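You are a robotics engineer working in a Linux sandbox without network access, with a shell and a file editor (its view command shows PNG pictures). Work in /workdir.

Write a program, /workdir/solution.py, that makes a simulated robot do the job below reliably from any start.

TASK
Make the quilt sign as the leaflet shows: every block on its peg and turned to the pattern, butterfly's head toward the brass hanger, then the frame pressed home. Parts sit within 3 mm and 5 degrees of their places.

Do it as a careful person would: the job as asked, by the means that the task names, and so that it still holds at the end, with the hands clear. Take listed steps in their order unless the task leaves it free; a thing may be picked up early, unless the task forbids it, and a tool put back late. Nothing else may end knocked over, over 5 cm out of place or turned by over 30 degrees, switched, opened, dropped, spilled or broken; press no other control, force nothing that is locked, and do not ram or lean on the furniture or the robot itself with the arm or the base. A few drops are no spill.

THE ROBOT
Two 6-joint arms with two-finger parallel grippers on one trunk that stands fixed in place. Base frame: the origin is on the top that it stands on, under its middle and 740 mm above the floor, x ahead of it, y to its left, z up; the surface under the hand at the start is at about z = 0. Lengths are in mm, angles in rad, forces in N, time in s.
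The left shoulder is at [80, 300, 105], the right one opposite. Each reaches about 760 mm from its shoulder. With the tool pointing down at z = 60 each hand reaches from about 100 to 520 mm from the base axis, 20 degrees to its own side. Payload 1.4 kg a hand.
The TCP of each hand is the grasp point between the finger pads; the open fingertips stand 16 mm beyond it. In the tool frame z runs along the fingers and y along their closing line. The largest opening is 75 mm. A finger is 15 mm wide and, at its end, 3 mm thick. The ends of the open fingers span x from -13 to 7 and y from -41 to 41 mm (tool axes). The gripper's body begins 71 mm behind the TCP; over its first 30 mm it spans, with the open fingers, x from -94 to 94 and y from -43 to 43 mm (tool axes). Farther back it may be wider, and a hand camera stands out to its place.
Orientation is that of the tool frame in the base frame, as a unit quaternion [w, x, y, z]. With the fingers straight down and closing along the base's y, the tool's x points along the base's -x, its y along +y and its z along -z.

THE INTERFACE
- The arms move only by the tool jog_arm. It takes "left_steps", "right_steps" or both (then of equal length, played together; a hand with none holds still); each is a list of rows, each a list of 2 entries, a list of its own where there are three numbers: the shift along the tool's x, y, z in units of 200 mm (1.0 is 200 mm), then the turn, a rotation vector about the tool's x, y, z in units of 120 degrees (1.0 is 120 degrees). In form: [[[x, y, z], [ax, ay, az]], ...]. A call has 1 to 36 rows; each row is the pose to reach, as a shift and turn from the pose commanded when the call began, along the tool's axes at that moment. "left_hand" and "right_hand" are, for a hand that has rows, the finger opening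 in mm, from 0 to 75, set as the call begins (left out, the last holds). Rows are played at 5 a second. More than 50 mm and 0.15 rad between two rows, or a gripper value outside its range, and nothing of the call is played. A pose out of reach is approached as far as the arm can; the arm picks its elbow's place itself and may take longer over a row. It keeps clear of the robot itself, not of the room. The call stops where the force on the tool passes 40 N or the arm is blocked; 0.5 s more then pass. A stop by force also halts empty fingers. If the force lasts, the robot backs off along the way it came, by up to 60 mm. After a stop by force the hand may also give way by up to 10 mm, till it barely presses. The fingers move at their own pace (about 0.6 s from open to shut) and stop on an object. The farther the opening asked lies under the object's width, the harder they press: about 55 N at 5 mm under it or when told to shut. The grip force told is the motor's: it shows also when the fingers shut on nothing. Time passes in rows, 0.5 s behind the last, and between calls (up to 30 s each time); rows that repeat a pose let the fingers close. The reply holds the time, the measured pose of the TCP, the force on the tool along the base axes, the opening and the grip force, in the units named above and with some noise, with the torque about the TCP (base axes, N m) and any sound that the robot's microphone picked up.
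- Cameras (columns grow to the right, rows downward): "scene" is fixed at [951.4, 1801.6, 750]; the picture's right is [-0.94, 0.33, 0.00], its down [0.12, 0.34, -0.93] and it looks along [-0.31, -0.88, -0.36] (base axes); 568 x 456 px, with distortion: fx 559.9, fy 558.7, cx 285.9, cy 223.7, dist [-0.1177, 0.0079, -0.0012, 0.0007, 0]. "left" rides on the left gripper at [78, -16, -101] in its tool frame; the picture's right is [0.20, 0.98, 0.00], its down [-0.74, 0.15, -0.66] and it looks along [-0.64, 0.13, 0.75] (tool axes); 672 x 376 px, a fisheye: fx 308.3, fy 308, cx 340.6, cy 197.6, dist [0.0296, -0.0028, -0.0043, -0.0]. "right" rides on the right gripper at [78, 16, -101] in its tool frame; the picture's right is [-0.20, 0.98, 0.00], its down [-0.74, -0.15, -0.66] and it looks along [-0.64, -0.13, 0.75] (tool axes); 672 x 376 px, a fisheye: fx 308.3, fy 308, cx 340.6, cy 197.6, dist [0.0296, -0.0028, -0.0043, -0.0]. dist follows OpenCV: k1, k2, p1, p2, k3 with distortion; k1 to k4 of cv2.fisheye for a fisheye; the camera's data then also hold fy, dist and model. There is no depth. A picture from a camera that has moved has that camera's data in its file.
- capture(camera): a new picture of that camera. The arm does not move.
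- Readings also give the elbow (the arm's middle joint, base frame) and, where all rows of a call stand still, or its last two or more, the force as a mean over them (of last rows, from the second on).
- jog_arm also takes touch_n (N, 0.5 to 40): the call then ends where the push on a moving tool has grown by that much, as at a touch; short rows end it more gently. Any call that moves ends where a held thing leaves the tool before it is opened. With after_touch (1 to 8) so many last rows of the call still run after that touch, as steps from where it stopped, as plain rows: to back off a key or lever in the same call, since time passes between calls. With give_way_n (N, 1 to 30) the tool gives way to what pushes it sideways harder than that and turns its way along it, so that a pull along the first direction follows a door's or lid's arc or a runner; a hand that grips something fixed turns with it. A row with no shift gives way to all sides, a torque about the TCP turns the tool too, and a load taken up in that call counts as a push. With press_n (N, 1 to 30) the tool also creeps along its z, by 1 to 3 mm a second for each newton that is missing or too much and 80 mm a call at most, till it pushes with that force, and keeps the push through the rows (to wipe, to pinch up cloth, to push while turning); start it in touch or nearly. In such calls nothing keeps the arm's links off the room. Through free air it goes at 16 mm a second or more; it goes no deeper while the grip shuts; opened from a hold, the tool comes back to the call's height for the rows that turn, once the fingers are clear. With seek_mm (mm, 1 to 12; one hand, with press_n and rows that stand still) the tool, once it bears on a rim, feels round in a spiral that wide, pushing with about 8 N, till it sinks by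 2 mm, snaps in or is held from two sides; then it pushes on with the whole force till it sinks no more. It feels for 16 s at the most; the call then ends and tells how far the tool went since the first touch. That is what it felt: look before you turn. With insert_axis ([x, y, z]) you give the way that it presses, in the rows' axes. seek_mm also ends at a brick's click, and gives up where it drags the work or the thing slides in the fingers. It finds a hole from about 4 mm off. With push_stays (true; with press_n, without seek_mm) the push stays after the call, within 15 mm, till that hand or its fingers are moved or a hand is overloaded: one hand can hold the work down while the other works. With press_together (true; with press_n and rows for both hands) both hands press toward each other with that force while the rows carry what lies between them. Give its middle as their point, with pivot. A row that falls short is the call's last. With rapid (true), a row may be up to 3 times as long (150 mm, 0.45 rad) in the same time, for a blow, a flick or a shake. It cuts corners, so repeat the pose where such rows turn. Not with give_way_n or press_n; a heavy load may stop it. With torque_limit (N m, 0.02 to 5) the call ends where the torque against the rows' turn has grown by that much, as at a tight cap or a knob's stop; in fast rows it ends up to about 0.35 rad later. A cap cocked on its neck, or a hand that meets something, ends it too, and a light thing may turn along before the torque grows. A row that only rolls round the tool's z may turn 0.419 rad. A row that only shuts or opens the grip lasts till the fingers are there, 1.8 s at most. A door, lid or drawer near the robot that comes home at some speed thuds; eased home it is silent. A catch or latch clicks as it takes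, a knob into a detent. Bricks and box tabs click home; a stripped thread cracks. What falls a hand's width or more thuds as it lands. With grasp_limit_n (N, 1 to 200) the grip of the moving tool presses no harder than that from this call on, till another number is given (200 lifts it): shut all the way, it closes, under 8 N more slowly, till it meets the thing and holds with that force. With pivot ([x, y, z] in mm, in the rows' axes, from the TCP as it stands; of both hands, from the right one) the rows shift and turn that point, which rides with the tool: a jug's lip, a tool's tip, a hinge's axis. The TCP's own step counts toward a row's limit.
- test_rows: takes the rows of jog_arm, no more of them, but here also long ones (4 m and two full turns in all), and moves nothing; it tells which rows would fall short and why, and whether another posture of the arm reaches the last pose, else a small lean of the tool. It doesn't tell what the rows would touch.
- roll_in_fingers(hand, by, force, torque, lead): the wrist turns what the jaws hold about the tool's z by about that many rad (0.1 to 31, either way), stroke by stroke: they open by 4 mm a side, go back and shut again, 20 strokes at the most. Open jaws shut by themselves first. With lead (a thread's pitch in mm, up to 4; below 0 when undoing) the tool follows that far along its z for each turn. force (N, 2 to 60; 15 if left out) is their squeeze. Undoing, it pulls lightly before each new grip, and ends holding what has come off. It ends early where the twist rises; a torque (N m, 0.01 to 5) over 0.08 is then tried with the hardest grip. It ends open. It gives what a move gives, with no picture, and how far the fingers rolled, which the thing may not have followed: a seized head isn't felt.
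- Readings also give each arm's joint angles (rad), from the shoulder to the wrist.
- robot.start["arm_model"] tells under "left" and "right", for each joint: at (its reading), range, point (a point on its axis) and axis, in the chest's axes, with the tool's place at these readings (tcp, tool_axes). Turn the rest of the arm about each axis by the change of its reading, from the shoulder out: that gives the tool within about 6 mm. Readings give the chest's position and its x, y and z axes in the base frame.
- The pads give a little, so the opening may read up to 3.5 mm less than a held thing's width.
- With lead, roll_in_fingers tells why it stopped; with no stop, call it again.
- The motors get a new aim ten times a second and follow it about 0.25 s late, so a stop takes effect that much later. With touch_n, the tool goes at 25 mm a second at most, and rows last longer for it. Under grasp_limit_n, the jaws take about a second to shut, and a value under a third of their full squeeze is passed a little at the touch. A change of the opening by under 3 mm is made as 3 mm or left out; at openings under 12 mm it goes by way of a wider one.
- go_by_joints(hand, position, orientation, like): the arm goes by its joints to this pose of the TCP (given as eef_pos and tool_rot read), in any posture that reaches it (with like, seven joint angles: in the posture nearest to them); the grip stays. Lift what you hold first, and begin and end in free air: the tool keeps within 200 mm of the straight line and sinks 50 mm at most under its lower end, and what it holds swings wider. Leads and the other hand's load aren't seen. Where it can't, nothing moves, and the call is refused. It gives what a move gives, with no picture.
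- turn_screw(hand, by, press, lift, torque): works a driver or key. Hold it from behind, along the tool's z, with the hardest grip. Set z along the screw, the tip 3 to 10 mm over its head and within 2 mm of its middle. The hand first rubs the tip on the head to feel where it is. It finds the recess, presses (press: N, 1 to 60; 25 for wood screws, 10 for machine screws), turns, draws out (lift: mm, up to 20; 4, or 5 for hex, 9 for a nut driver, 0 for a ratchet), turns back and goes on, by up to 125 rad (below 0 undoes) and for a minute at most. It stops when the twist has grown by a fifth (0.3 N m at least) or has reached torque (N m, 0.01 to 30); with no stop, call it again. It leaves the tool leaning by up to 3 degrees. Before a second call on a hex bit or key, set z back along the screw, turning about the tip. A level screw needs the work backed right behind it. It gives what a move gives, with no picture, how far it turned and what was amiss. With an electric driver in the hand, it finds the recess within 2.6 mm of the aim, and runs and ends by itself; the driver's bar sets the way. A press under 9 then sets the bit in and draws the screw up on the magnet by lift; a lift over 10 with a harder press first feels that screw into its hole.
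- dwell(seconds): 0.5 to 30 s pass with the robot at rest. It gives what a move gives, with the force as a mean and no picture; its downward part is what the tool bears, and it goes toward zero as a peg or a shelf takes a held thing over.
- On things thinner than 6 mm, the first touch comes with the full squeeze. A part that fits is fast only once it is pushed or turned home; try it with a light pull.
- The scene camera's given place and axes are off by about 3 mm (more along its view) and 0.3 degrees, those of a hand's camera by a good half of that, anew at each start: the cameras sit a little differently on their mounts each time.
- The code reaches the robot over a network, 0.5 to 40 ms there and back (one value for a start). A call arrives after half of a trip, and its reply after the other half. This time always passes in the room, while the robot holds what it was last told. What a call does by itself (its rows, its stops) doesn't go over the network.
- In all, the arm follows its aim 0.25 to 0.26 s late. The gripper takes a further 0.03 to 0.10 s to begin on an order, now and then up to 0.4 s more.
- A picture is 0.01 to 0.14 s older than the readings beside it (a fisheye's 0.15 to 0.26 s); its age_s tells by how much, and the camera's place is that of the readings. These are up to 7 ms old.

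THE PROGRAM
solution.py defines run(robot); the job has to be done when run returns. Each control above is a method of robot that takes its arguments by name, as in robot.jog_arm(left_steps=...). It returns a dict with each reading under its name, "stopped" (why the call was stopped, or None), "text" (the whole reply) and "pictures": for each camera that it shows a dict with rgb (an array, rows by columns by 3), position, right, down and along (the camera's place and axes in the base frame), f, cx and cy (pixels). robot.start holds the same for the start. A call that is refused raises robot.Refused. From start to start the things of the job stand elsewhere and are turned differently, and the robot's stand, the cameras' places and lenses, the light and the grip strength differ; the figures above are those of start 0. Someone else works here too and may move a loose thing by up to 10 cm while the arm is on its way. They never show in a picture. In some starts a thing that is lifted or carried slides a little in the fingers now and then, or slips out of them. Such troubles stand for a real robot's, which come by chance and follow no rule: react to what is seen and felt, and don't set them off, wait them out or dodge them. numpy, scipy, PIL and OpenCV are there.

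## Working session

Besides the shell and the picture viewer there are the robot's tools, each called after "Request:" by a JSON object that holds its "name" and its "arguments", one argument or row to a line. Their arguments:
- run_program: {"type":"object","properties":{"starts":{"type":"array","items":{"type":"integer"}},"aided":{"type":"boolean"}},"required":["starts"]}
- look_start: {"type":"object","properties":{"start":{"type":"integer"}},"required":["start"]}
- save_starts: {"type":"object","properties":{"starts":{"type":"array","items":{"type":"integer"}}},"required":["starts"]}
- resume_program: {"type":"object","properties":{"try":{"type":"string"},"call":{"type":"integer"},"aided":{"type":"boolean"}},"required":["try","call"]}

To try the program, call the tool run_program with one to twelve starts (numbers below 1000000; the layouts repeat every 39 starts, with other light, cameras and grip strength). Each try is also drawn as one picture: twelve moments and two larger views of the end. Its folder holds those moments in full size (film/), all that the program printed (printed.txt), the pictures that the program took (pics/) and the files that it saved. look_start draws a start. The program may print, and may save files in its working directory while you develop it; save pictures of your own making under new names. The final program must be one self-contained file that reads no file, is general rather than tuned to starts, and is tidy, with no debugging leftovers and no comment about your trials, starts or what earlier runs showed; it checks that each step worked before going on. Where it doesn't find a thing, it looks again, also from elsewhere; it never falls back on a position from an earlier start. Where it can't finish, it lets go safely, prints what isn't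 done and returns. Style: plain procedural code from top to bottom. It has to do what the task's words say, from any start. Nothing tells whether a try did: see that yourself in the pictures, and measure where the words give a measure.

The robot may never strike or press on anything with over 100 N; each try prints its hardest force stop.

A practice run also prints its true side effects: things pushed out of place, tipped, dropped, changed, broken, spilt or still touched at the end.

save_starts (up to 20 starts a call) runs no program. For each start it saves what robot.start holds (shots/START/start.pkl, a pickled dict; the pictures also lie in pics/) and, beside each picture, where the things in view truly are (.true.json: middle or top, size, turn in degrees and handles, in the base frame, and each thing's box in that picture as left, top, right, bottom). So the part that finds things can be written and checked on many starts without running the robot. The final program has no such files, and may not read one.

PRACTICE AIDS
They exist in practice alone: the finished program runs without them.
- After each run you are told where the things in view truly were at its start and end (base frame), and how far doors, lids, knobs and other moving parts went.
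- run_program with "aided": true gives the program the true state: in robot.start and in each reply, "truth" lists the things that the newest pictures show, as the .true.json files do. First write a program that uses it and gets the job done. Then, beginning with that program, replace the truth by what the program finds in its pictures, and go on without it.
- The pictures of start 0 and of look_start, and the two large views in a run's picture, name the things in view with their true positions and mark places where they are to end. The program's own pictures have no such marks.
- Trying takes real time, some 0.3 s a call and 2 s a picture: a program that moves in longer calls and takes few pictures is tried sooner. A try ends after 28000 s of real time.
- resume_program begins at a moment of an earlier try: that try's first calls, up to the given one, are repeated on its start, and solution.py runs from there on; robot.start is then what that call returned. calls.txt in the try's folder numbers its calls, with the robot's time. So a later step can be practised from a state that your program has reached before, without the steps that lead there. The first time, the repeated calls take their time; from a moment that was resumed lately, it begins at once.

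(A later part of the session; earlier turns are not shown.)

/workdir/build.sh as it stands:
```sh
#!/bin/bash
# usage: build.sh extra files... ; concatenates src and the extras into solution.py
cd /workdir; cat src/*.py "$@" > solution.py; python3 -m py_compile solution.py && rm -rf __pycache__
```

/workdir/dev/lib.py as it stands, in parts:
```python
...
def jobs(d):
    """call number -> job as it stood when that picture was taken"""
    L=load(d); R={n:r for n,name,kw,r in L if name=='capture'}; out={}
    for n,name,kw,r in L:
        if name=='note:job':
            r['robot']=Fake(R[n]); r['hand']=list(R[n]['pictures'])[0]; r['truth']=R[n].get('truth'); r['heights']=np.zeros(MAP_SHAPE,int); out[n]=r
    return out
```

```bash
cd /workdir && cat src/g_work.py src/h_frame.py src/z_run.py
```

```text
# ---------------------------------------------------------------- taking and setting down

HELD_GAP = {"block": (42, 52), "frame": (14, 25)}
GRIP_SLACK = {"block": np.array([2.5, 1.6]), "frame": np.array([4.0, 3.0])}


def lose_hold(job):
    """The held thing counts as missing from now on, till a picture shows where it has come to lie."""
    held, job["held"] = job["held"], None
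    if held:
        mark_missing(job, held["kind"], tool_now(job, held["hand"]) @ inverse(held["grip"]), held["moves"])


def still_held(job):
    if job["held"]:
        low, high = HELD_GAP[sort_of(job["held"]["kind"])]
        if not low < gap_now(job, job["held"]["hand"]) < high:
            note("LOST", job["held"]["kind"])  #D
            lose_hold(job)
    return job["held"] is not None


def let_go(job, hand, gap):
    """Opens the fingers, lifts the hand clear and looks at what it left."""
    set_fingers(job, hand, gap)
    lose_hold(job)
    rise(job, hand, 65)
    return look(job, hand)


def stayed(thing, planned, within):
    return thing["seen"] and apart(thing["pose"], planned) < within and abs(yaw_of(inverse(planned) @ thing["pose"])) < 10 * DEG


def reach_round(job, hand, thing, grip):
    """Brings the open fingers down on both sides of the thing. Tells whether they stand right to take it."""
    sort, planned = sort_of(thing["kind"]), thing["pose"]
    target, slack = planned @ grip, GRIP_SLACK[sort]
    if not settle(job, hand, flat(0, 0, GRIP_DEPTH[sort] + 15) @ target, 3.5, 7):
        return False
    for leeway in (1, 1.2, 1.6, 1.6):
        if not settle(job, hand, target, *slack):
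            return False
        look(job, hand)
        if not stayed(thing, planned, 7):
            return False
        target = thing["measured"] @ grip
        note("  pregrasp", tips_miss(job, hand, target), thing["measured"][:3, 3])  #D
        if (tips_miss(job, hand, target) < leeway * slack).all():
            return True
    return False


def pick_up(job, plan):
    """Takes the thing with the planned grip and lifts it. Tells whether it is in the hand."""
    thing, hand, grip = plan["thing"], plan["hand"], plan["grip"]
    kind, sort, planned = thing["kind"], sort_of(thing["kind"]), thing["pose"]
    if sort == "block" and not plan["direct"]:
        grip = flat(0, 0, -3) @ grip
    use_hand(job, hand)
    travel(job, hand, raised(job, hand, planned @ grip, 58), OPENING[sort])
    look(job, hand)
    if stayed(thing, planned, 25):
        if reach_round(job, hand, thing, grip):
            job["held"] = {"kind": kind, "hand": hand, "grip": grip, "moves": thing["moves"], "seen": False}
            forget(job, thing)
            set_fingers(job, hand, 0)
            if still_held(job) and rise(job, hand, 28 + DROOP[sort]) and still_held(job):
                look(job, hand)
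                if job["held"]["seen"]:
                    return True
                move(job, hand, thing["measured"] @ grip)
        let_go(job, hand, OPENING[sort])
    if not thing["seen"] or stayed(thing, planned, 7):
        job["failed"].append(planned @ grip)
    if not thing["seen"]:
        forget(job, thing)
        if not all_known(job, kind):
            mark_missing(job, kind, planned, thing["moves"])
    return False


def free_spot(job, wanted):
    """The pose nearest to the wanted one at which the held thing can be set down as it is held, or None."""
    held = job["held"]
    spots, narrow = table_spots(job, held)
    if not len(spots):
        return None
    cost = pose_cost(job, held["hand"], spots @ held["grip"], ground(job), OPENING[sort_of(held["kind"])]) + narrow
    cost += np.linalg.norm(spots[:, :2, 3] - wanted[:2, 3], axis=1) / 40 + abs(spots - wanted)[:, :2, :2].max((1, 2))
    return spots[cost.argmin()] if np.isfinite(cost.min()) else None


def set_down(job, spot):
    """Sets the held thing down on the table at or near this pose."""
    held, spot = job["held"], levelled(spot)
    hand, sort = held["hand"], sort_of(held["kind"])
    held["moves"] += 1
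    for attempt in range(4):
        chosen = free_spot(job, spot)
        if attempt and arrived and (chosen is None or apart(chosen, spot) < 30):
            break
        spot = spot if chosen is None else chosen
        arrived = travel(job, hand, raised(job, hand, spot @ held["grip"], 26 + DROOP[sort]))
        if not still_held(job):
            break
        look(job, hand)
    if still_held(job) and settle(job, hand, flat(0, 0, 6 + DROOP[sort] / 2) @ spot @ held["grip"], 5, 4) and still_held(job):
        move(job, hand, flat(0, 0, -2) @ spot @ held["grip"], 4, shake=True)
    let_go(job, hand, OPENING[sort])


def put_back(job, plan):
    """Ends an attempt that went wrong, with the thing back on the table if it is still in the hand."""
    if still_held(job) and rise(job, plan["hand"], 20 + DROOP[sort_of(job["held"]["kind"])]) and still_held(job):
        set_down(job, plan["thing"]["pose"])
    else:
        let_go(job, plan["hand"], OPENING[sort_of(plan["thing"]["kind"])])


def fetch(job, kind, seats):
    """Gets a thing of this kind into a hand, held so that it can go to one of these seats. Gives the plan, or None."""
    for _ in range(12):
        things = find_things(job, kind)
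        plan = plan_move(job, things, board_pose(job["calibration"]) @ seats) if things else None
        if plan is None:
            return None
        note("PLAN", kind, plan["hand"], plan["direct"], round(plan["cost"], 1), plan["thing"]["pose"][:2, 3], plan["goal"][:2, 3], np.degrees(np.arccos(-plan["grip"][2, 2])), plan["thing"]["askew"])  #D
        if pick_up(job, plan):
            if plan["direct"]:
                return plan
            set_down(job, plan["goal"])
    return None


def lying_at(job, kind, seat, turns):
    """Whether a thing of this kind was found lying on this seat of the board. It then counts as loose no more."""
    for thing in find_things(job, kind):
        T = inverse(board_pose(job["calibration"]) @ seat) @ thing["pose"]
        if np.hypot(*T[:2, 3]) < 5 and T[2, 3] < 7 and abs(wrap(yaw_of(T), 2 * np.pi / turns)) < 6 * DEG:
            forget(job, thing)
            return True
    return False


# ---------------------------------------------------------------- the blocks

def held_against(job, view, T):
    """The held thing's pose as seen from the place T on the board, as a shift and a turn."""
    return to_step(inverse(board_seen(job, view) @ T) @ camera_of(job, view) @ held_pose(job))


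def tip_depth(grip):
    """How far under the held block's top the fingertips reach."""
    return BLOCK_TOP - apply(grip, TIP + [[x, y, 0] for x in (-4, 4) for y in (-10, 10)])[:, 2].min() - 1.3


def put_on_peg(job, slot):
    """Lowers the held block onto its peg, shy of its neighbours. Tells whether it may be let go there."""
    held, seat = job["held"], slot_pose(slot)
    hand, B = held["hand"], board_pose(job["calibration"])
    beside = [np.subtract(other, slot) for other in job["placed"] if abs(np.subtract(other, slot)).sum() == 1]
    away = -np.sum(beside + [(0, 0)], 0)
    over_neighbour = any(abs((seat @ held["grip"])[:2, 1] @ way) > 0.7 for way in beside)
    place = lambda z, shy: flat(*(shy * away), z) @ seat
    if not any(travel(job, hand, raised(job, hand, B @ place(0, 2.5) @ held["grip"], 42)) or not job["held"] for _ in range(2)):
        return False
    for _ in range(5):
        if not still_held(job) or not settle(job, hand, B @ place(28, 2.5) @ held["grip"], 3, 4.5) or not still_held(job):
            return False
        view = look(job, hand)
        B, miss = board_seen(job, view), held_against(job, view, place(0, 2.5))
        note("  above", slot, miss[:3], np.degrees(miss[3:]))  #D
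        if not held["seen"] or reach_margin(job, hand, B @ seat @ held["grip"]) < 0:
            return False
        if np.hypot(*miss[:2]) > 4 or np.linalg.norm(miss[3:]) > 2.5 * DEG:
            continue
        lowest = np.clip(tip_depth(held["grip"]) - 0.7, 1.5, 5) if over_neighbour else 1.5
        if not move(job, hand, B @ place(15, 1.2) @ held["grip"], 4, shake=True):
            continue
        for push in (0, 4):
            move(job, hand, B @ place(lowest - push, 0.4) @ held["grip"], 4, shake=True)
            if not still_held(job):
                return False
            miss = held_against(job, look(job, hand), seat)
            note("  lowered", slot, lowest, miss[:3], np.degrees(miss[3:]))  #D
            if miss[2] < PEG_SHOULDER - FIELD_TOP + (1.3 if np.hypot(*miss[:2]) < 1.3 else 0.4) and np.hypot(*miss[:2]) < 3:
                return True
            if miss[2] > PEG_TOP - FIELD_TOP + 2 or np.hypot(*miss[:2]) > 2:
                break
    return False


def check_block(job, view, slot):
    """How far the block on this peg stands proud, or None where it isn't seen there."""
    seat = inverse(camera_of(job, view)) @ board_seen(job, view) @ slot_pose(slot)
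    others = [box(seat @ inverse(slot_pose(slot)) @ T, BLOCK_HALF - 2, BLOCK_TOP - 1.5)
              for other, T in job["placed"].items() if other != slot]
    home = fit_thing(view, PATTERN[slot][0], seat, spread(0.25, 0.15, 0.15, 0.5), (1.6, 1.1, 0.7), others)
    fits = [fit_thing(view, PATTERN[slot][0], seat @ flat(0, 0, z), spread(0.3, 3, 2, 1.5), (2.5, 1.2, 0.7), others)
            for z in (0, 6)]
    fit = max([home] + fits, key=lambda f: f["share"] + 0.15 * (f is home))
    note("  check", slot, [(round(f["share"], 2), f["count"], round(f["face"], 2), mmdeg(inverse(seat) @ f["pose"])) for f in [home] + fits])  #D
    if fit["share"] < 0.6 or fit["face"] < 0.7:
        return None
    T = inverse(seat) @ fit["pose"]
    return T[2, 3] + BLOCK_HALF * lean_of(T) / 2


def press_block(job, slot):
    """Pushes a block that has stuck on its peg home with the shut fingertips."""
    x, y = (board_pose(job["calibration"]) @ slot_pose(slot))[:2, 3]
    headings, tilts = (a.ravel() for a in np.meshgrid(np.arange(0, 360, 20) * DEG, TILTS[:5]))
    T = tool_pose(x, y, SIGN_TOP + 6, headings, tilts)
    costs = np.array([pose_cost(job, hand, T, ground(job), 0) + 4 * tilts + 2 * (hand != job["working"]) for hand in HANDS])
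    h, k = np.unravel_index(costs.argmin(), costs.shape)
    hand = HANDS[h]
    use_hand(job, hand)
    note("PUSH")  #D
    if np.isfinite(costs.min()) and travel(job, hand, raised(job, hand, T[k], 30), 0) and settle(job, hand, flat(0, 0, 10) @ T[k], 4, 5):
        move(job, hand, flat(0, 0, -20) @ T[k], 5, shake=True)
    rise(job, hand, 25)
    return let_go(job, hand, OPENING["block"])


def block_sits(job, view, slot):
    """Whether the block sits home on its peg, pushed down where needed. If not, it counts as missing."""
    proud = check_block(job, view, slot)
    for limit in (2.5, 4):
        if proud is not None and proud > limit:
            proud = check_block(job, press_block(job, slot), slot)
    if proud is None or proud > 4:
        del job["placed"][slot]
        mark_missing(job, PATTERN[slot][0], board_pose(job["calibration"]) @ slot_pose(slot))
    return slot in job["placed"]


def place_block(job, slot):
    """Fetches a block of the slot's kind and seats it there. Tells whether it sits."""
    kind, seat = PATTERN[slot][0], slot_pose(slot)
    note("SLOT", slot)  #D
    for _ in range(7):
        if lying_at(job, kind, seat, 1):
            job["placed"][slot] = seat
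            view = look(job, job["working"])
        else:
            plan = fetch(job, kind, seat[None])
            if plan is None:
                return False
            if not put_on_peg(job, slot):
                put_back(job, plan)
                continue
            job["placed"][slot], job["held"] = seat, None
            view = let_go(job, plan["hand"], 57)
        if block_sits(job, view, slot):
            return True
    return False


def doubtful_slots(job):
    """The slots whose blocks no view of the whole sign shows home and turned to the pattern."""
    slots = list(job["placed"])
    for view in looks_at(job, board_pose(job["calibration"])[:2, 3], 4):
        prouds = [check_block(job, view, slot) for slot in slots]
        slots = [slot for slot, proud in zip(slots, prouds) if proud is None or proud > 3]
        if not slots:
            break
    return slots

# ---------------------------------------------------------------- the frame

def put_over_blocks(job, seat):
    """Lowers the held frame round the blocks until it is just over the board. Tells whether it may be let go there."""
    held = job["held"]
    hand, B = held["hand"], board_pose(job["calibration"])
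    if not any(travel(job, hand, raised(job, hand, B @ seat @ held["grip"], 62)) or not job["held"] for _ in range(2)):
        return False
    for _ in range(6):
        if not still_held(job) or not settle(job, hand, B @ flat(0, 0, 42) @ seat @ held["grip"], 2, 4) or not still_held(job):
            return False
        view = look(job, hand)
        B, miss = board_seen(job, view), held_against(job, view, seat)
        note("  above frame", miss[:3], np.degrees(miss[3:]))  #D
        if not held["seen"] or reach_margin(job, hand, B @ seat @ held["grip"]) < 0:
            return False
        if np.hypot(*miss[:2]) > 2.5 or np.linalg.norm(miss[3:]) > 1.5 * DEG:
            continue
        for z in (18, 7):
            move(job, hand, B @ flat(0, 0, z) @ seat @ held["grip"], 4, shake=True)
            if not still_held(job):
                return False
        miss = held_against(job, look(job, hand), seat)
        note("  lowered frame", miss[:3], np.degrees(miss[3:]))  #D
        if miss[2] < 13 and np.hypot(*miss[:2]) < 4:
            return True
    return False


def frame_miss(job, view):
    """The frame's pose as seen from its seat on the board, as a shift and a turn; None where it isn't seen there."""
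    seat = inverse(camera_of(job, view)) @ board_seen(job, view) @ FRAME_SEAT
    blocks = [box(seat @ inverse(FRAME_SEAT), PITCH + BLOCK_HALF - 4, SIGN_TOP - 2)]
    fits = [fit_thing(view, "frame", seat @ flat(0, 0, z), spread(3, 5, 2, 2), (5, 2.5, 1.2, 0.7), blocks) for z in (1, 7)]
    fit = max(fits, key=lambda f: f["share"])
    note("  frame", round(fit["share"], 2), fit["count"], mmdeg(inverse(seat) @ fit["pose"]))  #D
    return to_step(inverse(seat) @ fit["pose"]) if fit["good"] else None


def plan_press(job):
    """A pose for each hand with its shut fingertips on the frame, opposite one another and each on its own side."""
    B, heights, best = board_pose(job["calibration"]), ground(job), (np.inf, None)
    headings, tilts = (a.ravel() for a in np.meshgrid(np.arange(0, 360, 15) * DEG, TILTS[:5]))
    for skew in range(-45, 46, 15):
        across = turn(2, skew * DEG)[:, 1]
        spot = across * FRAME_WALL / abs(across @ B[:3, :3]).max()
        total, poses = abs(skew) / 30, {}
        for hand in HANDS:
            T = tool_pose(*(B[:3, 3] + SIDE[hand] * spot + [0, 0, RIM_TOP + FRAME_TOP]), headings, tilts)
            points = T[:, None, :3, 3] + np.einsum("kij,nj->kni", T[:, :3, :3], hand_points(hand, 0))
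            room = SIDE[hand] * (points - B[:3, 3]) @ across
            cost = pose_cost(job, hand, flat(0, 0, 6) @ T, heights, 0) + np.clip(25 - room.min(1), 0, None) / 6 + 8 * tilts ** 2
            cost += np.where(reach_margin(job, hand, flat(0, 0, -70) @ T) > 0, 0, 10)
            total, poses[hand] = total + cost.min(), T[cost.argmin()]
        best = min(best, (total, poses), key=lambda option: option[0])
    note("PRESS", round(best[0], 1), [(apply(T, TIP), np.degrees(np.arccos(-T[2, 2]))) for T in best[1].values()])  #D
    return best[1]


def press_frame(job):
    """Pushes the frame straight down with both hands, harder step by step, until it snaps home."""
    poses, depth, push = plan_press(job), dict.fromkeys(HANDS, 0), dict.fromkeys(HANDS, 0)
    if poses is None:
        return
    hands = sorted(HANDS, key=lambda h: h != job["working"])
    for hand in hands:
        travel(job, hand, raised(job, hand, poses[hand], 30), 0)
        look(job, hand)
    tips_off = lambda hand: tips_miss(job, hand, poses[hand])[0]
    if all(settle(job, hand, flat(0, 0, 10) @ poses[hand], 2.5, 4) and tips_off(hand) < 5 for hand in hands):
        while not job["snapped"]:
            hand = min(hands, key=lambda h: push[h] + depth[h] / 10)
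            depth[hand] += 8
            if push[hand] > 28 or depth[hand] > 90 or not move(job, hand, flat(0, 0, -depth[hand]) @ poses[hand], 5):
                break
            push[hand] = force_now(job, hand)[2]
            if tips_off(hand) > 8:
                break
    for hand in hands:
        move(job, hand, flat(0, 0, 22) @ poses[hand])
    park(job, hands[1])
    rise(job, hands[0], 40, 75)


def frame_lies(job, view, proud):
    """Whether the frame lies round the blocks, at most so far over its seat."""
    miss = frame_miss(job, view)
    if miss is None:
        misses = (frame_miss(job, other) for other in looks_at(job, board_pose(job["calibration"])[:2, 3], 3))
        miss = next((m for m in misses if m is not None), None)
    return miss is not None and np.hypot(*miss[:2]) < 4 and miss[2] + FRAME_HALF * np.hypot(*miss[3:5]) / 2 < proud


def place_frame(job):
    """Fetches the frame, lays it round the blocks and presses it home. Tells whether it snapped in."""
    seats = np.array([FRAME_SEAT @ flat(0, 0, 0, k * QUARTER) for k in range(4)])
    note("SLOT", "frame")  #D
    for _ in range(6):
        job["snapped"] = False
        if lying_at(job, "frame", FRAME_SEAT, 4):
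            job["frame_on"] = True
            view = look(job, job["working"])
        else:
            plan = fetch(job, "frame", seats)
            if plan is None:
                return False
            if not put_over_blocks(job, inverse(board_pose(job["calibration"])) @ plan["goal"]):
                put_back(job, plan)
                continue
            job["frame_on"], job["held"] = True, None
            view = let_go(job, plan["hand"], 36)
        dump(job, "frame")  #D
        if frame_lies(job, view, 12):
            for _ in range(3):
                if not job["snapped"]:
                    press_frame(job)
            if frame_lies(job, look(job, job["working"]), 5) or job["snapped"]:
                return job["snapped"]
        job["frame_on"] = False
        mark_missing(job, "frame", board_pose(job["calibration"]) @ FRAME_SEAT)
    return False

# ---------------------------------------------------------------- the job

def begin(robot):
    """The program's knowledge at the start: the cameras' tints and places on the hands, and nothing of the table."""
    job = {"robot": robot, "reading": robot.start, "command": {}, "tint": {}, "mount": {}, "bias": {},
           "calibration": np.r_[ARM_GUESS, ARM_GUESS, 0, 0, 0],
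           "doubt": np.diag(np.r_[ARM_DOUBT, ARM_DOUBT, 100, 100, 1] ** 2),
           "heights": np.full(MAP_SHAPE, UNSEEN), "loose": [], "placed": {}, "failed": [], "knocks": 0,
           "board_found": False, "frame_on": False, "snapped": False, "held": None, "missing": None, "working": None}
    for hand in HANDS:
        picture, gap = robot.start["pictures"][hand], gap_now(job, hand)
        job["tint"][hand] = table_tint(picture["rgb"])
        view = make_view(picture, hand, gap, nominal_mount(hand), job["tint"][hand])
        job["mount"][hand] = measure_mount(view, hand, gap)[0]
    for hand in HANDS:
        go_to_joints(job, hand, raised(job, hand, tool_now(job, hand), 45))
    return job


def make_sign(job):
    """Works through the leaflet's steps. Gives what could not be done, or None."""
    survey(job)
    dump(job, "survey")  #D
    if not search(job, lambda: job["board_found"]):
        return "the board and its hanger were not found, so nothing was put together"
    for slot, (kind, _) in PATTERN.items():
        if not place_block(job, slot):
            return f"the {kind} block of row {2 - slot[1]}, column {2 + slot[0]} and all steps after it"
    note("SLOT", "all")  #D
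    for slot in doubtful_slots(job):
        note("DOUBT", slot)  #D
        view = next(looks_at(job, (board_pose(job["calibration"]) @ slot_pose(slot))[:2, 3], 1), None) or look(job, job["working"])
        if not block_sits(job, view, slot) and not place_block(job, slot):
            return f"the block of row {2 - slot[1]}, column {2 + slot[0]} is not home, and the frame is not on"
    dump(job, "blocks")  #D
    if not place_frame(job):
        return "the frame was not heard to snap home" if job["frame_on"] else "the frame is not on the sign"
    return None


def run(robot):
    robot = _Log(robot)  #D
    _ROBOT.append(robot)  #D
    job = begin(robot)
    undone = make_sign(job)
    park(job, job["working"])
    print("Not done: " + undone + "." if undone else "The quilt sign is made.")
```

```bash
cd /workdir && cat dev/fault.py dev/logwrap.py dev/debug.py dev/lib.py dev/util.py dev/dig.py dev/t_tp.py dev/t_dr.py; ls runs | tail -30
```

```text
_follow=follow; _FS={'rng':None,'episode':None,'mode':None,'n':0,'frames':0}
def follow(job,hand,joints,gap=None):
    S=_FS
    if S['rng'] is None: S['rng']=np.random.default_rng(int(abs(job['robot'].start['left_eef_pos'][0]*1000+job['robot'].start['right_eef_pos'][1]*10)))
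    rng=S['rng']; held=job['held']
    if not held or gap is not None or not held['seen']: return _follow(job,hand,joints,gap)
    if S['episode'] is not held:
        S['episode']=held; fr=held['kind']=='frame'
        S['mode']=rng.choice(['board','board','board','end']) if (S['frames']<2 if fr else rng.random()<0.5 and S['n']<6) else None
    if S['mode']:
        joints=np.asarray(joints); P=(inverse(board_pose(job['calibration']))@true_tool(hand,joints,job['calibration'])@inverse(held['grip']))[:,:3,3]
        over=np.where(abs(P[:,:2]).max(1)<(190 if held['kind']=='frame' else 105))[0]
        if len(over):
            k=over[-1] if S['mode']=='end' else rng.choice(over)
            if not _follow(job,hand,joints[:k+1]): return False
            _follow(job,hand,[joints[k]]*3,gap_now(job,hand)+9); _follow(job,hand,[joints[k]]*4,0)
            job['command'][hand]=joints[k]
            note('FAULT',held['kind'],P[k]); S['mode']=None; S['frames' if held['kind']=='frame' else 'n']+=1
            return False
    return _follow(job,hand,joints,gap)

import pickle as _pk, time as _tm
class _Log:
    def __init__(self, robot):
        self._r = robot; self.start = robot.start; self.Refused = robot.Refused; self._n = 0
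        self._f = open('log.pkl', 'wb'); self._put('start', {}, robot.start)
    def _put(self, name, kw, r):
        _pk.dump((self._n, name, kw, r), self._f); self._f.flush(); self._n += 1
    def note(self, name, data):
        _pk.dump((self._n - 1, 'note:' + name, {}, data), self._f); self._f.flush()
    def __getattr__(self, name):
        fn = getattr(self._r, name)
        def call(**kw):
            r = fn(**kw); self._put(name, kw, r); return r
        return call

np.set_printoptions(precision=1,suppress=True,linewidth=250)
_ROBOT=[]
_F=open('notes.txt','w')
def note(*a):
    import re
    print(_ROBOT[0]._n-1 if _ROBOT else '',re.sub(r'np\.float\d+|array|(?<=[ \[]) +','',' '.join(str(x) for x in a)),file=_F,flush=True)
def mmdeg(T):
    e=to_step(T); return np.r_[e[:3],np.degrees(e[3:])]
def report(job,h,tag,T):
    r=job['reading']; N=tool_now(job,h)
    note(tag,h[0],'t',r['clock'],'tip',apply(N,TIP),'err',apply(N,TIP)-apply(T,TIP),round(np.degrees(np.linalg.norm(to_step(inverse(T)@N)[3:])),1),'F',r[h+'_ft_force'],'gap',r[h+'_finger_gap'],('STOP '+r['stopped']) if r['stopped'] else '',[l[:170] for l in r['text'].split('\n') if l and not l.startswith(('clock','left_','right_','chest','right joints','left joints'))] or '')
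def dump(job,name):
    _pk.dump({k:v for k,v in job.items() if k!='robot'},open(name+'.pkl','wb'))
    note('DUMP',name,[(t['kind'],t['pose'][:2,3]) for t in job['loose']])
def snap(job):
    d={k:v for k,v in job.items() if k not in ('robot','heights','reading')}
    d['reading']={k:v for k,v in job['reading'].items() if k not in ('pictures','truth')}
    _ROBOT[0].note('job',d)
import glob,sys
from util import *
for _f in sorted(glob.glob('/workdir/src/*.py')): exec(compile(open(_f).read(),_f,'exec'))
def campose(pic):
    return pose(Rotation.from_matrix(np.array([pic['right'],pic['down'],pic['along']]).T).as_matrix(),pic['position'])
def draw(view,items,k=2,mask=True):
    im=cv2.resize(view['image'].astype(np.uint8)[...,::-1],None,fx=k,fy=k,interpolation=cv2.INTER_CUBIC)
    if mask:
        c,_=cv2.findContours(cv2.resize(view['clear'].astype(np.uint8),None,fx=k,fy=k,interpolation=0),cv2.RETR_LIST,cv2.CHAIN_APPROX_NONE); cv2.drawContours(im,c,-1,(255,128,0),1)
    for it in items:
        T,model=it[:2]; e=model(inverse(T)[:3,3])
        if len(it)>2: e=unhidden(e,inverse(T)[:3,3],[(inverse(T)@B,h) for B,h in it[2]])
        if not len(e): continue
        ins,found,px,n=find_edges(view,moved_edges(T,e),0.6,mask)
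        pr=project(view,apply(T,e[:,:3])); ok=found&(np.linalg.norm(pr-px,axis=1)<0.9)
        for p,a,b in zip(pr,ins,ok):
            if a: cv2.circle(im,(int((p[0]+.5)*k),int((p[1]+.5)*k)),1,(0,255,0) if b else (255,0,255),-1)
    return im
note=report=snap=dump=lambda *a:None
def mmdeg(T):
    e=to_step(T); return np.r_[e[:3],np.degrees(e[3:])]
class Fake:
    def __init__(s,r): s.r=r
    def capture(s,camera): return s.r
def jobs(d):
    """call number -> job as it stood when that picture was taken"""
    L=load(d); R={n:r for n,name,kw,r in L if name=='capture'}; out={}
    for n,name,kw,r in L:
        if name=='note:job':
            r['robot']=Fake(R[n]); r['hand']=list(R[n]['pictures'])[0]; r['truth']=R[n].get('truth'); r['heights']=np.zeros(MAP_SHAPE,int); out[n]=r
    return out
import pickle,numpy as np,cv2,sys
sys.path.insert(0,'/workdir')
from mont import mont
from scipy.spatial.transform import Rotation as Rot
np.set_printoptions(precision=2,suppress=True,linewidth=200)
def load(run):
    import glob
    d=glob.glob(f'/workdir/runs/{run:03d}_*')[0] if isinstance(run,int) else run
    out=[]
    with open(d+'/log.pkl','rb') as f:
        while True:
            try: out.append(pickle.load(f))
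            except (EOFError,pickle.UnpicklingError): break
    return out
def shot(s): return pickle.load(open(f'/workdir/shots/{s}/start.pkl','rb'))
def pics(d,ns):
    L={n:r for n,name,kw,r in load(d) if name=='capture'}
    return [list(L[n]['pictures'].values())[0]['rgb'][...,::-1] for n in ns]
import sys,re,glob
for d in sys.argv[1:]:
  for dd in sorted(glob.glob('/workdir/runs/'+d+'*')):
    print('==',dd.split('/')[-1]); line=''; last=None
    for l in open(dd+'/notes.txt'):
        w=l.split(); n=w[0]; tag=w[1]
        if tag=='SLOT': print(line); line=f"{n} {''.join(w[2:])}"
        elif tag=='PLAN':
            m=re.match(r'\d+ PLAN (\w+) (\w+) (\w+) (\S+) \[(.*?)\] \[(.*?)\] (\S+) (\w+)',l)
            line+=f" |{n} {m[1][:2]} {m[2][0]}{float(m[7]):.0f}{'' if m[3]=='True' else '>'}{'~' if m[8]=='True' else ''} c{float(m[4]):.0f} {','.join(str(round(float(x))) for x in m[5].split())}: "
        elif tag=='pregrasp': line+='p'
        elif tag=='grip': line+='' if ' True ' in l else f' GRIP?{n} '
        elif tag=='above': line+='a'
        elif tag=='lowered': line+='L'+str(round(float(re.findall(r'\[(.*?)\]',l)[0].split()[2])))
        elif tag=='check': line+='k'
        elif tag=='fingers': line+=' f'+str(round(float(re.search(r'gap (\S+)',l)[1])))+' '
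        elif tag=='frame': line+=' fr'+w[2]
        elif tag=='MISSING': line+=f" M{n}{'-' if l.strip().endswith('[]') else '+'}"
        elif tag=='SEARCH': line+='s'
        elif tag.isupper() and tag!='DUMP': line+=f' {tag}@{n}'
        if 'STOP' in l: line+=f' STOP{n}'
        if 'heard' in l: line+=' '+re.search(r'heard: ([^\']*)',l)[1][:12]+f'@{n}'
        if 'out of reach' in l: line+=f' SHORT{n}'
    print(line)
from lib import *
ims=[]
for d,ns in (('022_start21',[74,80]),('022_start26',[368,374]),('022_start3',[100,106]),('021_start34',[70,300])):
    J=jobs('/workdir/runs/'+d)
    for n in ns:
        job=J[n]; h=job['hand']; v=make_view(job['robot'].r['pictures'][h],h,gap_now(job,h),job['mount'][h],job['tint'][h])
        u,w=v['redness'],v['blueness']
        a=cv2.applyColorMap(np.clip((u+0.05)/0.35*255,0,255).astype(np.uint8),cv2.COLORMAP_JET)
        b=cv2.applyColorMap(np.clip((w+0.25)/0.5*255,0,255).astype(np.uint8),cv2.COLORMAP_JET)
        ims+=[v['image'].astype(np.uint8)[:260,100:600,::-1],a[:260,100:600],b[:260,100:600]]
mont(ims,3,'/workdir/v/a.png',0.85)
from lib import *
import re
for d in sorted(glob.glob('/workdir/runs/'+sys.argv[1]+'*')):
    J=jobs(d); print(d)
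    for l in open(d+'/notes.txt'):
        if 'FAULT' in l or ' LOST' in l and '--lost' in sys.argv:
            n=int(l.split()[0]); k=min(m for m in J if m>n); job=J[k]; B=board_pose(job['calibration']); kind=l.split()[2]
            ts=[t for t in job['truth'] if t['name'].startswith(kind) or kind=='frame' and 'frame' in t['name']]
            o=[]
            for t in ts:
                p=apply(inverse(B),t['centre'])
                if abs(p[:2]).max()<200 and not any(np.hypot(*(p[:2]-T[:2,3]))<3 and abs(p[2]-27)<1 for T in job['placed'].values()): o.append((p.round().tolist(),round(wrap(t['yaw']-np.degrees(yaw_of(B)),360)),t['tilt']))
            print('  ',l.strip(),'->',k,o)
013_start1
013_start4
013_start7
014_start0
015_start0
016_start14
016_start16
016_start17
016_start18
016_start2
016_start8
017_start16
018_start16
018_start18
018_start19
018_start20
018_start29
018_start33
019_start0
020_start0
021_start19
021_start27
021_start28
021_start32
021_start34
021_start8
022_start21
022_start26
022_start3
022_start35
```

```bash
cd /workdir && ./build.sh dev/logwrap.py dev/debug.py && cd dev && sed -i "s/('021_start34',\[70,300\]))/)/; s/for d,ns in (\(.*\),):/for d,ns in (\1):/" t_tp.py && sed -n 3p t_tp.py && python3 t_tp.py && python3 -c "
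from lib import *
J=jobs('/workdir/runs/022_start21'); print(list(J)[:60]); 
for t in J[74]['truth']: print(t)
"
```

```text
for d,ns in (('022_start21',[74,80]),('022_start26',[368,374]),('022_start3',[100,106])):
[5, 8, 11, 14, 19, 22, 25, 28, 33, 36, 40, 44, 47, 51, 54, 58, 62, 66, 74, 77, 80, 83, 86, 89, 92, 96, 99, 104, 107, 110, 113, 118, 121, 124, 127, 130, 135, 138, 141, 144, 149, 152, 155, 158, 161, 164, 167, 170, 175, 180, 183, 186, 189, 192, 197, 200, 203, 206, 211, 214]
{'name': 'blue quilt block', 'centre': [355.0, 138.0, 27.0], 'size': [48.0, 48.0, 20.0], 'yaw': -45.0, 'tilt': 0, 'foot_top_z': [17.0, 37.0]}
{'name': 'red quilt block', 'centre': [592.0, 307.0, 10.0], 'size': [48.0, 48.0, 20.0], 'yaw': 59.0, 'tilt': 0, 'foot_top_z': [0.0, 20.0]}
{'name': 'green quilt block', 'centre': [285.0, 393.0, 10.0], 'size': [48.0, 48.0, 20.0], 'yaw': -36.0, 'tilt': 0, 'foot_top_z': [0.0, 20.0]}
{'name': 'red quilt block', 'centre': [302.0, 85.0, 41.0], 'size': [48.0, 48.0, 20.0], 'yaw': -26.0, 'tilt': 90, 'foot_top_z': [17.0, 65.0]}
{'name': 'butterfly block', 'centre': [451.0, 445.0, 10.0], 'size': [48.0, 48.0, 20.0], 'yaw': -76.0, 'tilt': 0, 'foot_top_z': [0.0, 20.0]}
{'name': 'red quilt block', 'centre': [268.0, -212.0, 10.0], 'size': [48.0, 48.0, 20.0], 'yaw': 98.0, 'tilt': 0, 'foot_top_z': [0.0, 20.0]}
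{'name': 'green quilt block', 'centre': [121.0, 112.0, 10.0], 'size': [48.0, 48.0, 20.0], 'yaw': 50.0, 'tilt': 0, 'foot_top_z': [0.0, 20.0]}
{'name': 'red quilt block', 'centre': [548.0, 235.0, 10.0], 'size': [48.0, 48.0, 20.0], 'yaw': 159.0, 'tilt': 0, 'foot_top_z': [0.0, 20.0]}
{'name': 'blue quilt block', 'centre': [218.0, -14.0, 10.0], 'size': [48.0, 48.0, 20.0], 'yaw': -177.0, 'tilt': 0, 'foot_top_z': [0.0, 20.0]}
{'name': 'quilt sign frame', 'centre': [487.0, -17.0, 17.0], 'size': [186.0, 186.0, 35.0], 'yaw': -146.0, 'tilt': 0, 'foot_top_z': [0.0, 35.0]}
{'name': 'blue enamel paint can', 'centre': [223.0, -400.0, 37.0], 'size': [74.0, 74.0, 74.0], 'yaw': -148.0, 'tilt': 0, 'foot_top_z': [0.0, 74.0]}
{'name': 'quilt sign board', 'centre': [298.0, 127.0, 14.0], 'size': [186.0, 218.0, 28.0], 'yaw': -135.0, 'tilt': 0, 'foot_top_z': [0.0, 28.0]}
{'name': 'red enamel paint can', 'centre': [304.0, -346.0, 37.0], 'size': [74.0, 74.0, 74.0], 'yaw': -136.0, 'tilt': 0, 'foot_top_z': [0.0, 74.0]}
{'name': 'green enamel paint can', 'centre': [173.0, -484.0, 37.0], 'size': [74.0, 74.0, 74.0], 'yaw': -119.0, 'tilt': 0, 'foot_top_z': [0.0, 74.0]}
{'name': 'clay pot', 'centre': [297.0, -693.0, 55.0], 'size': [120.0, 120.0, 110.0], 'yaw': 45.0, 'tilt': 0, 'foot_top_z': [0.0, 110.0]}
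```

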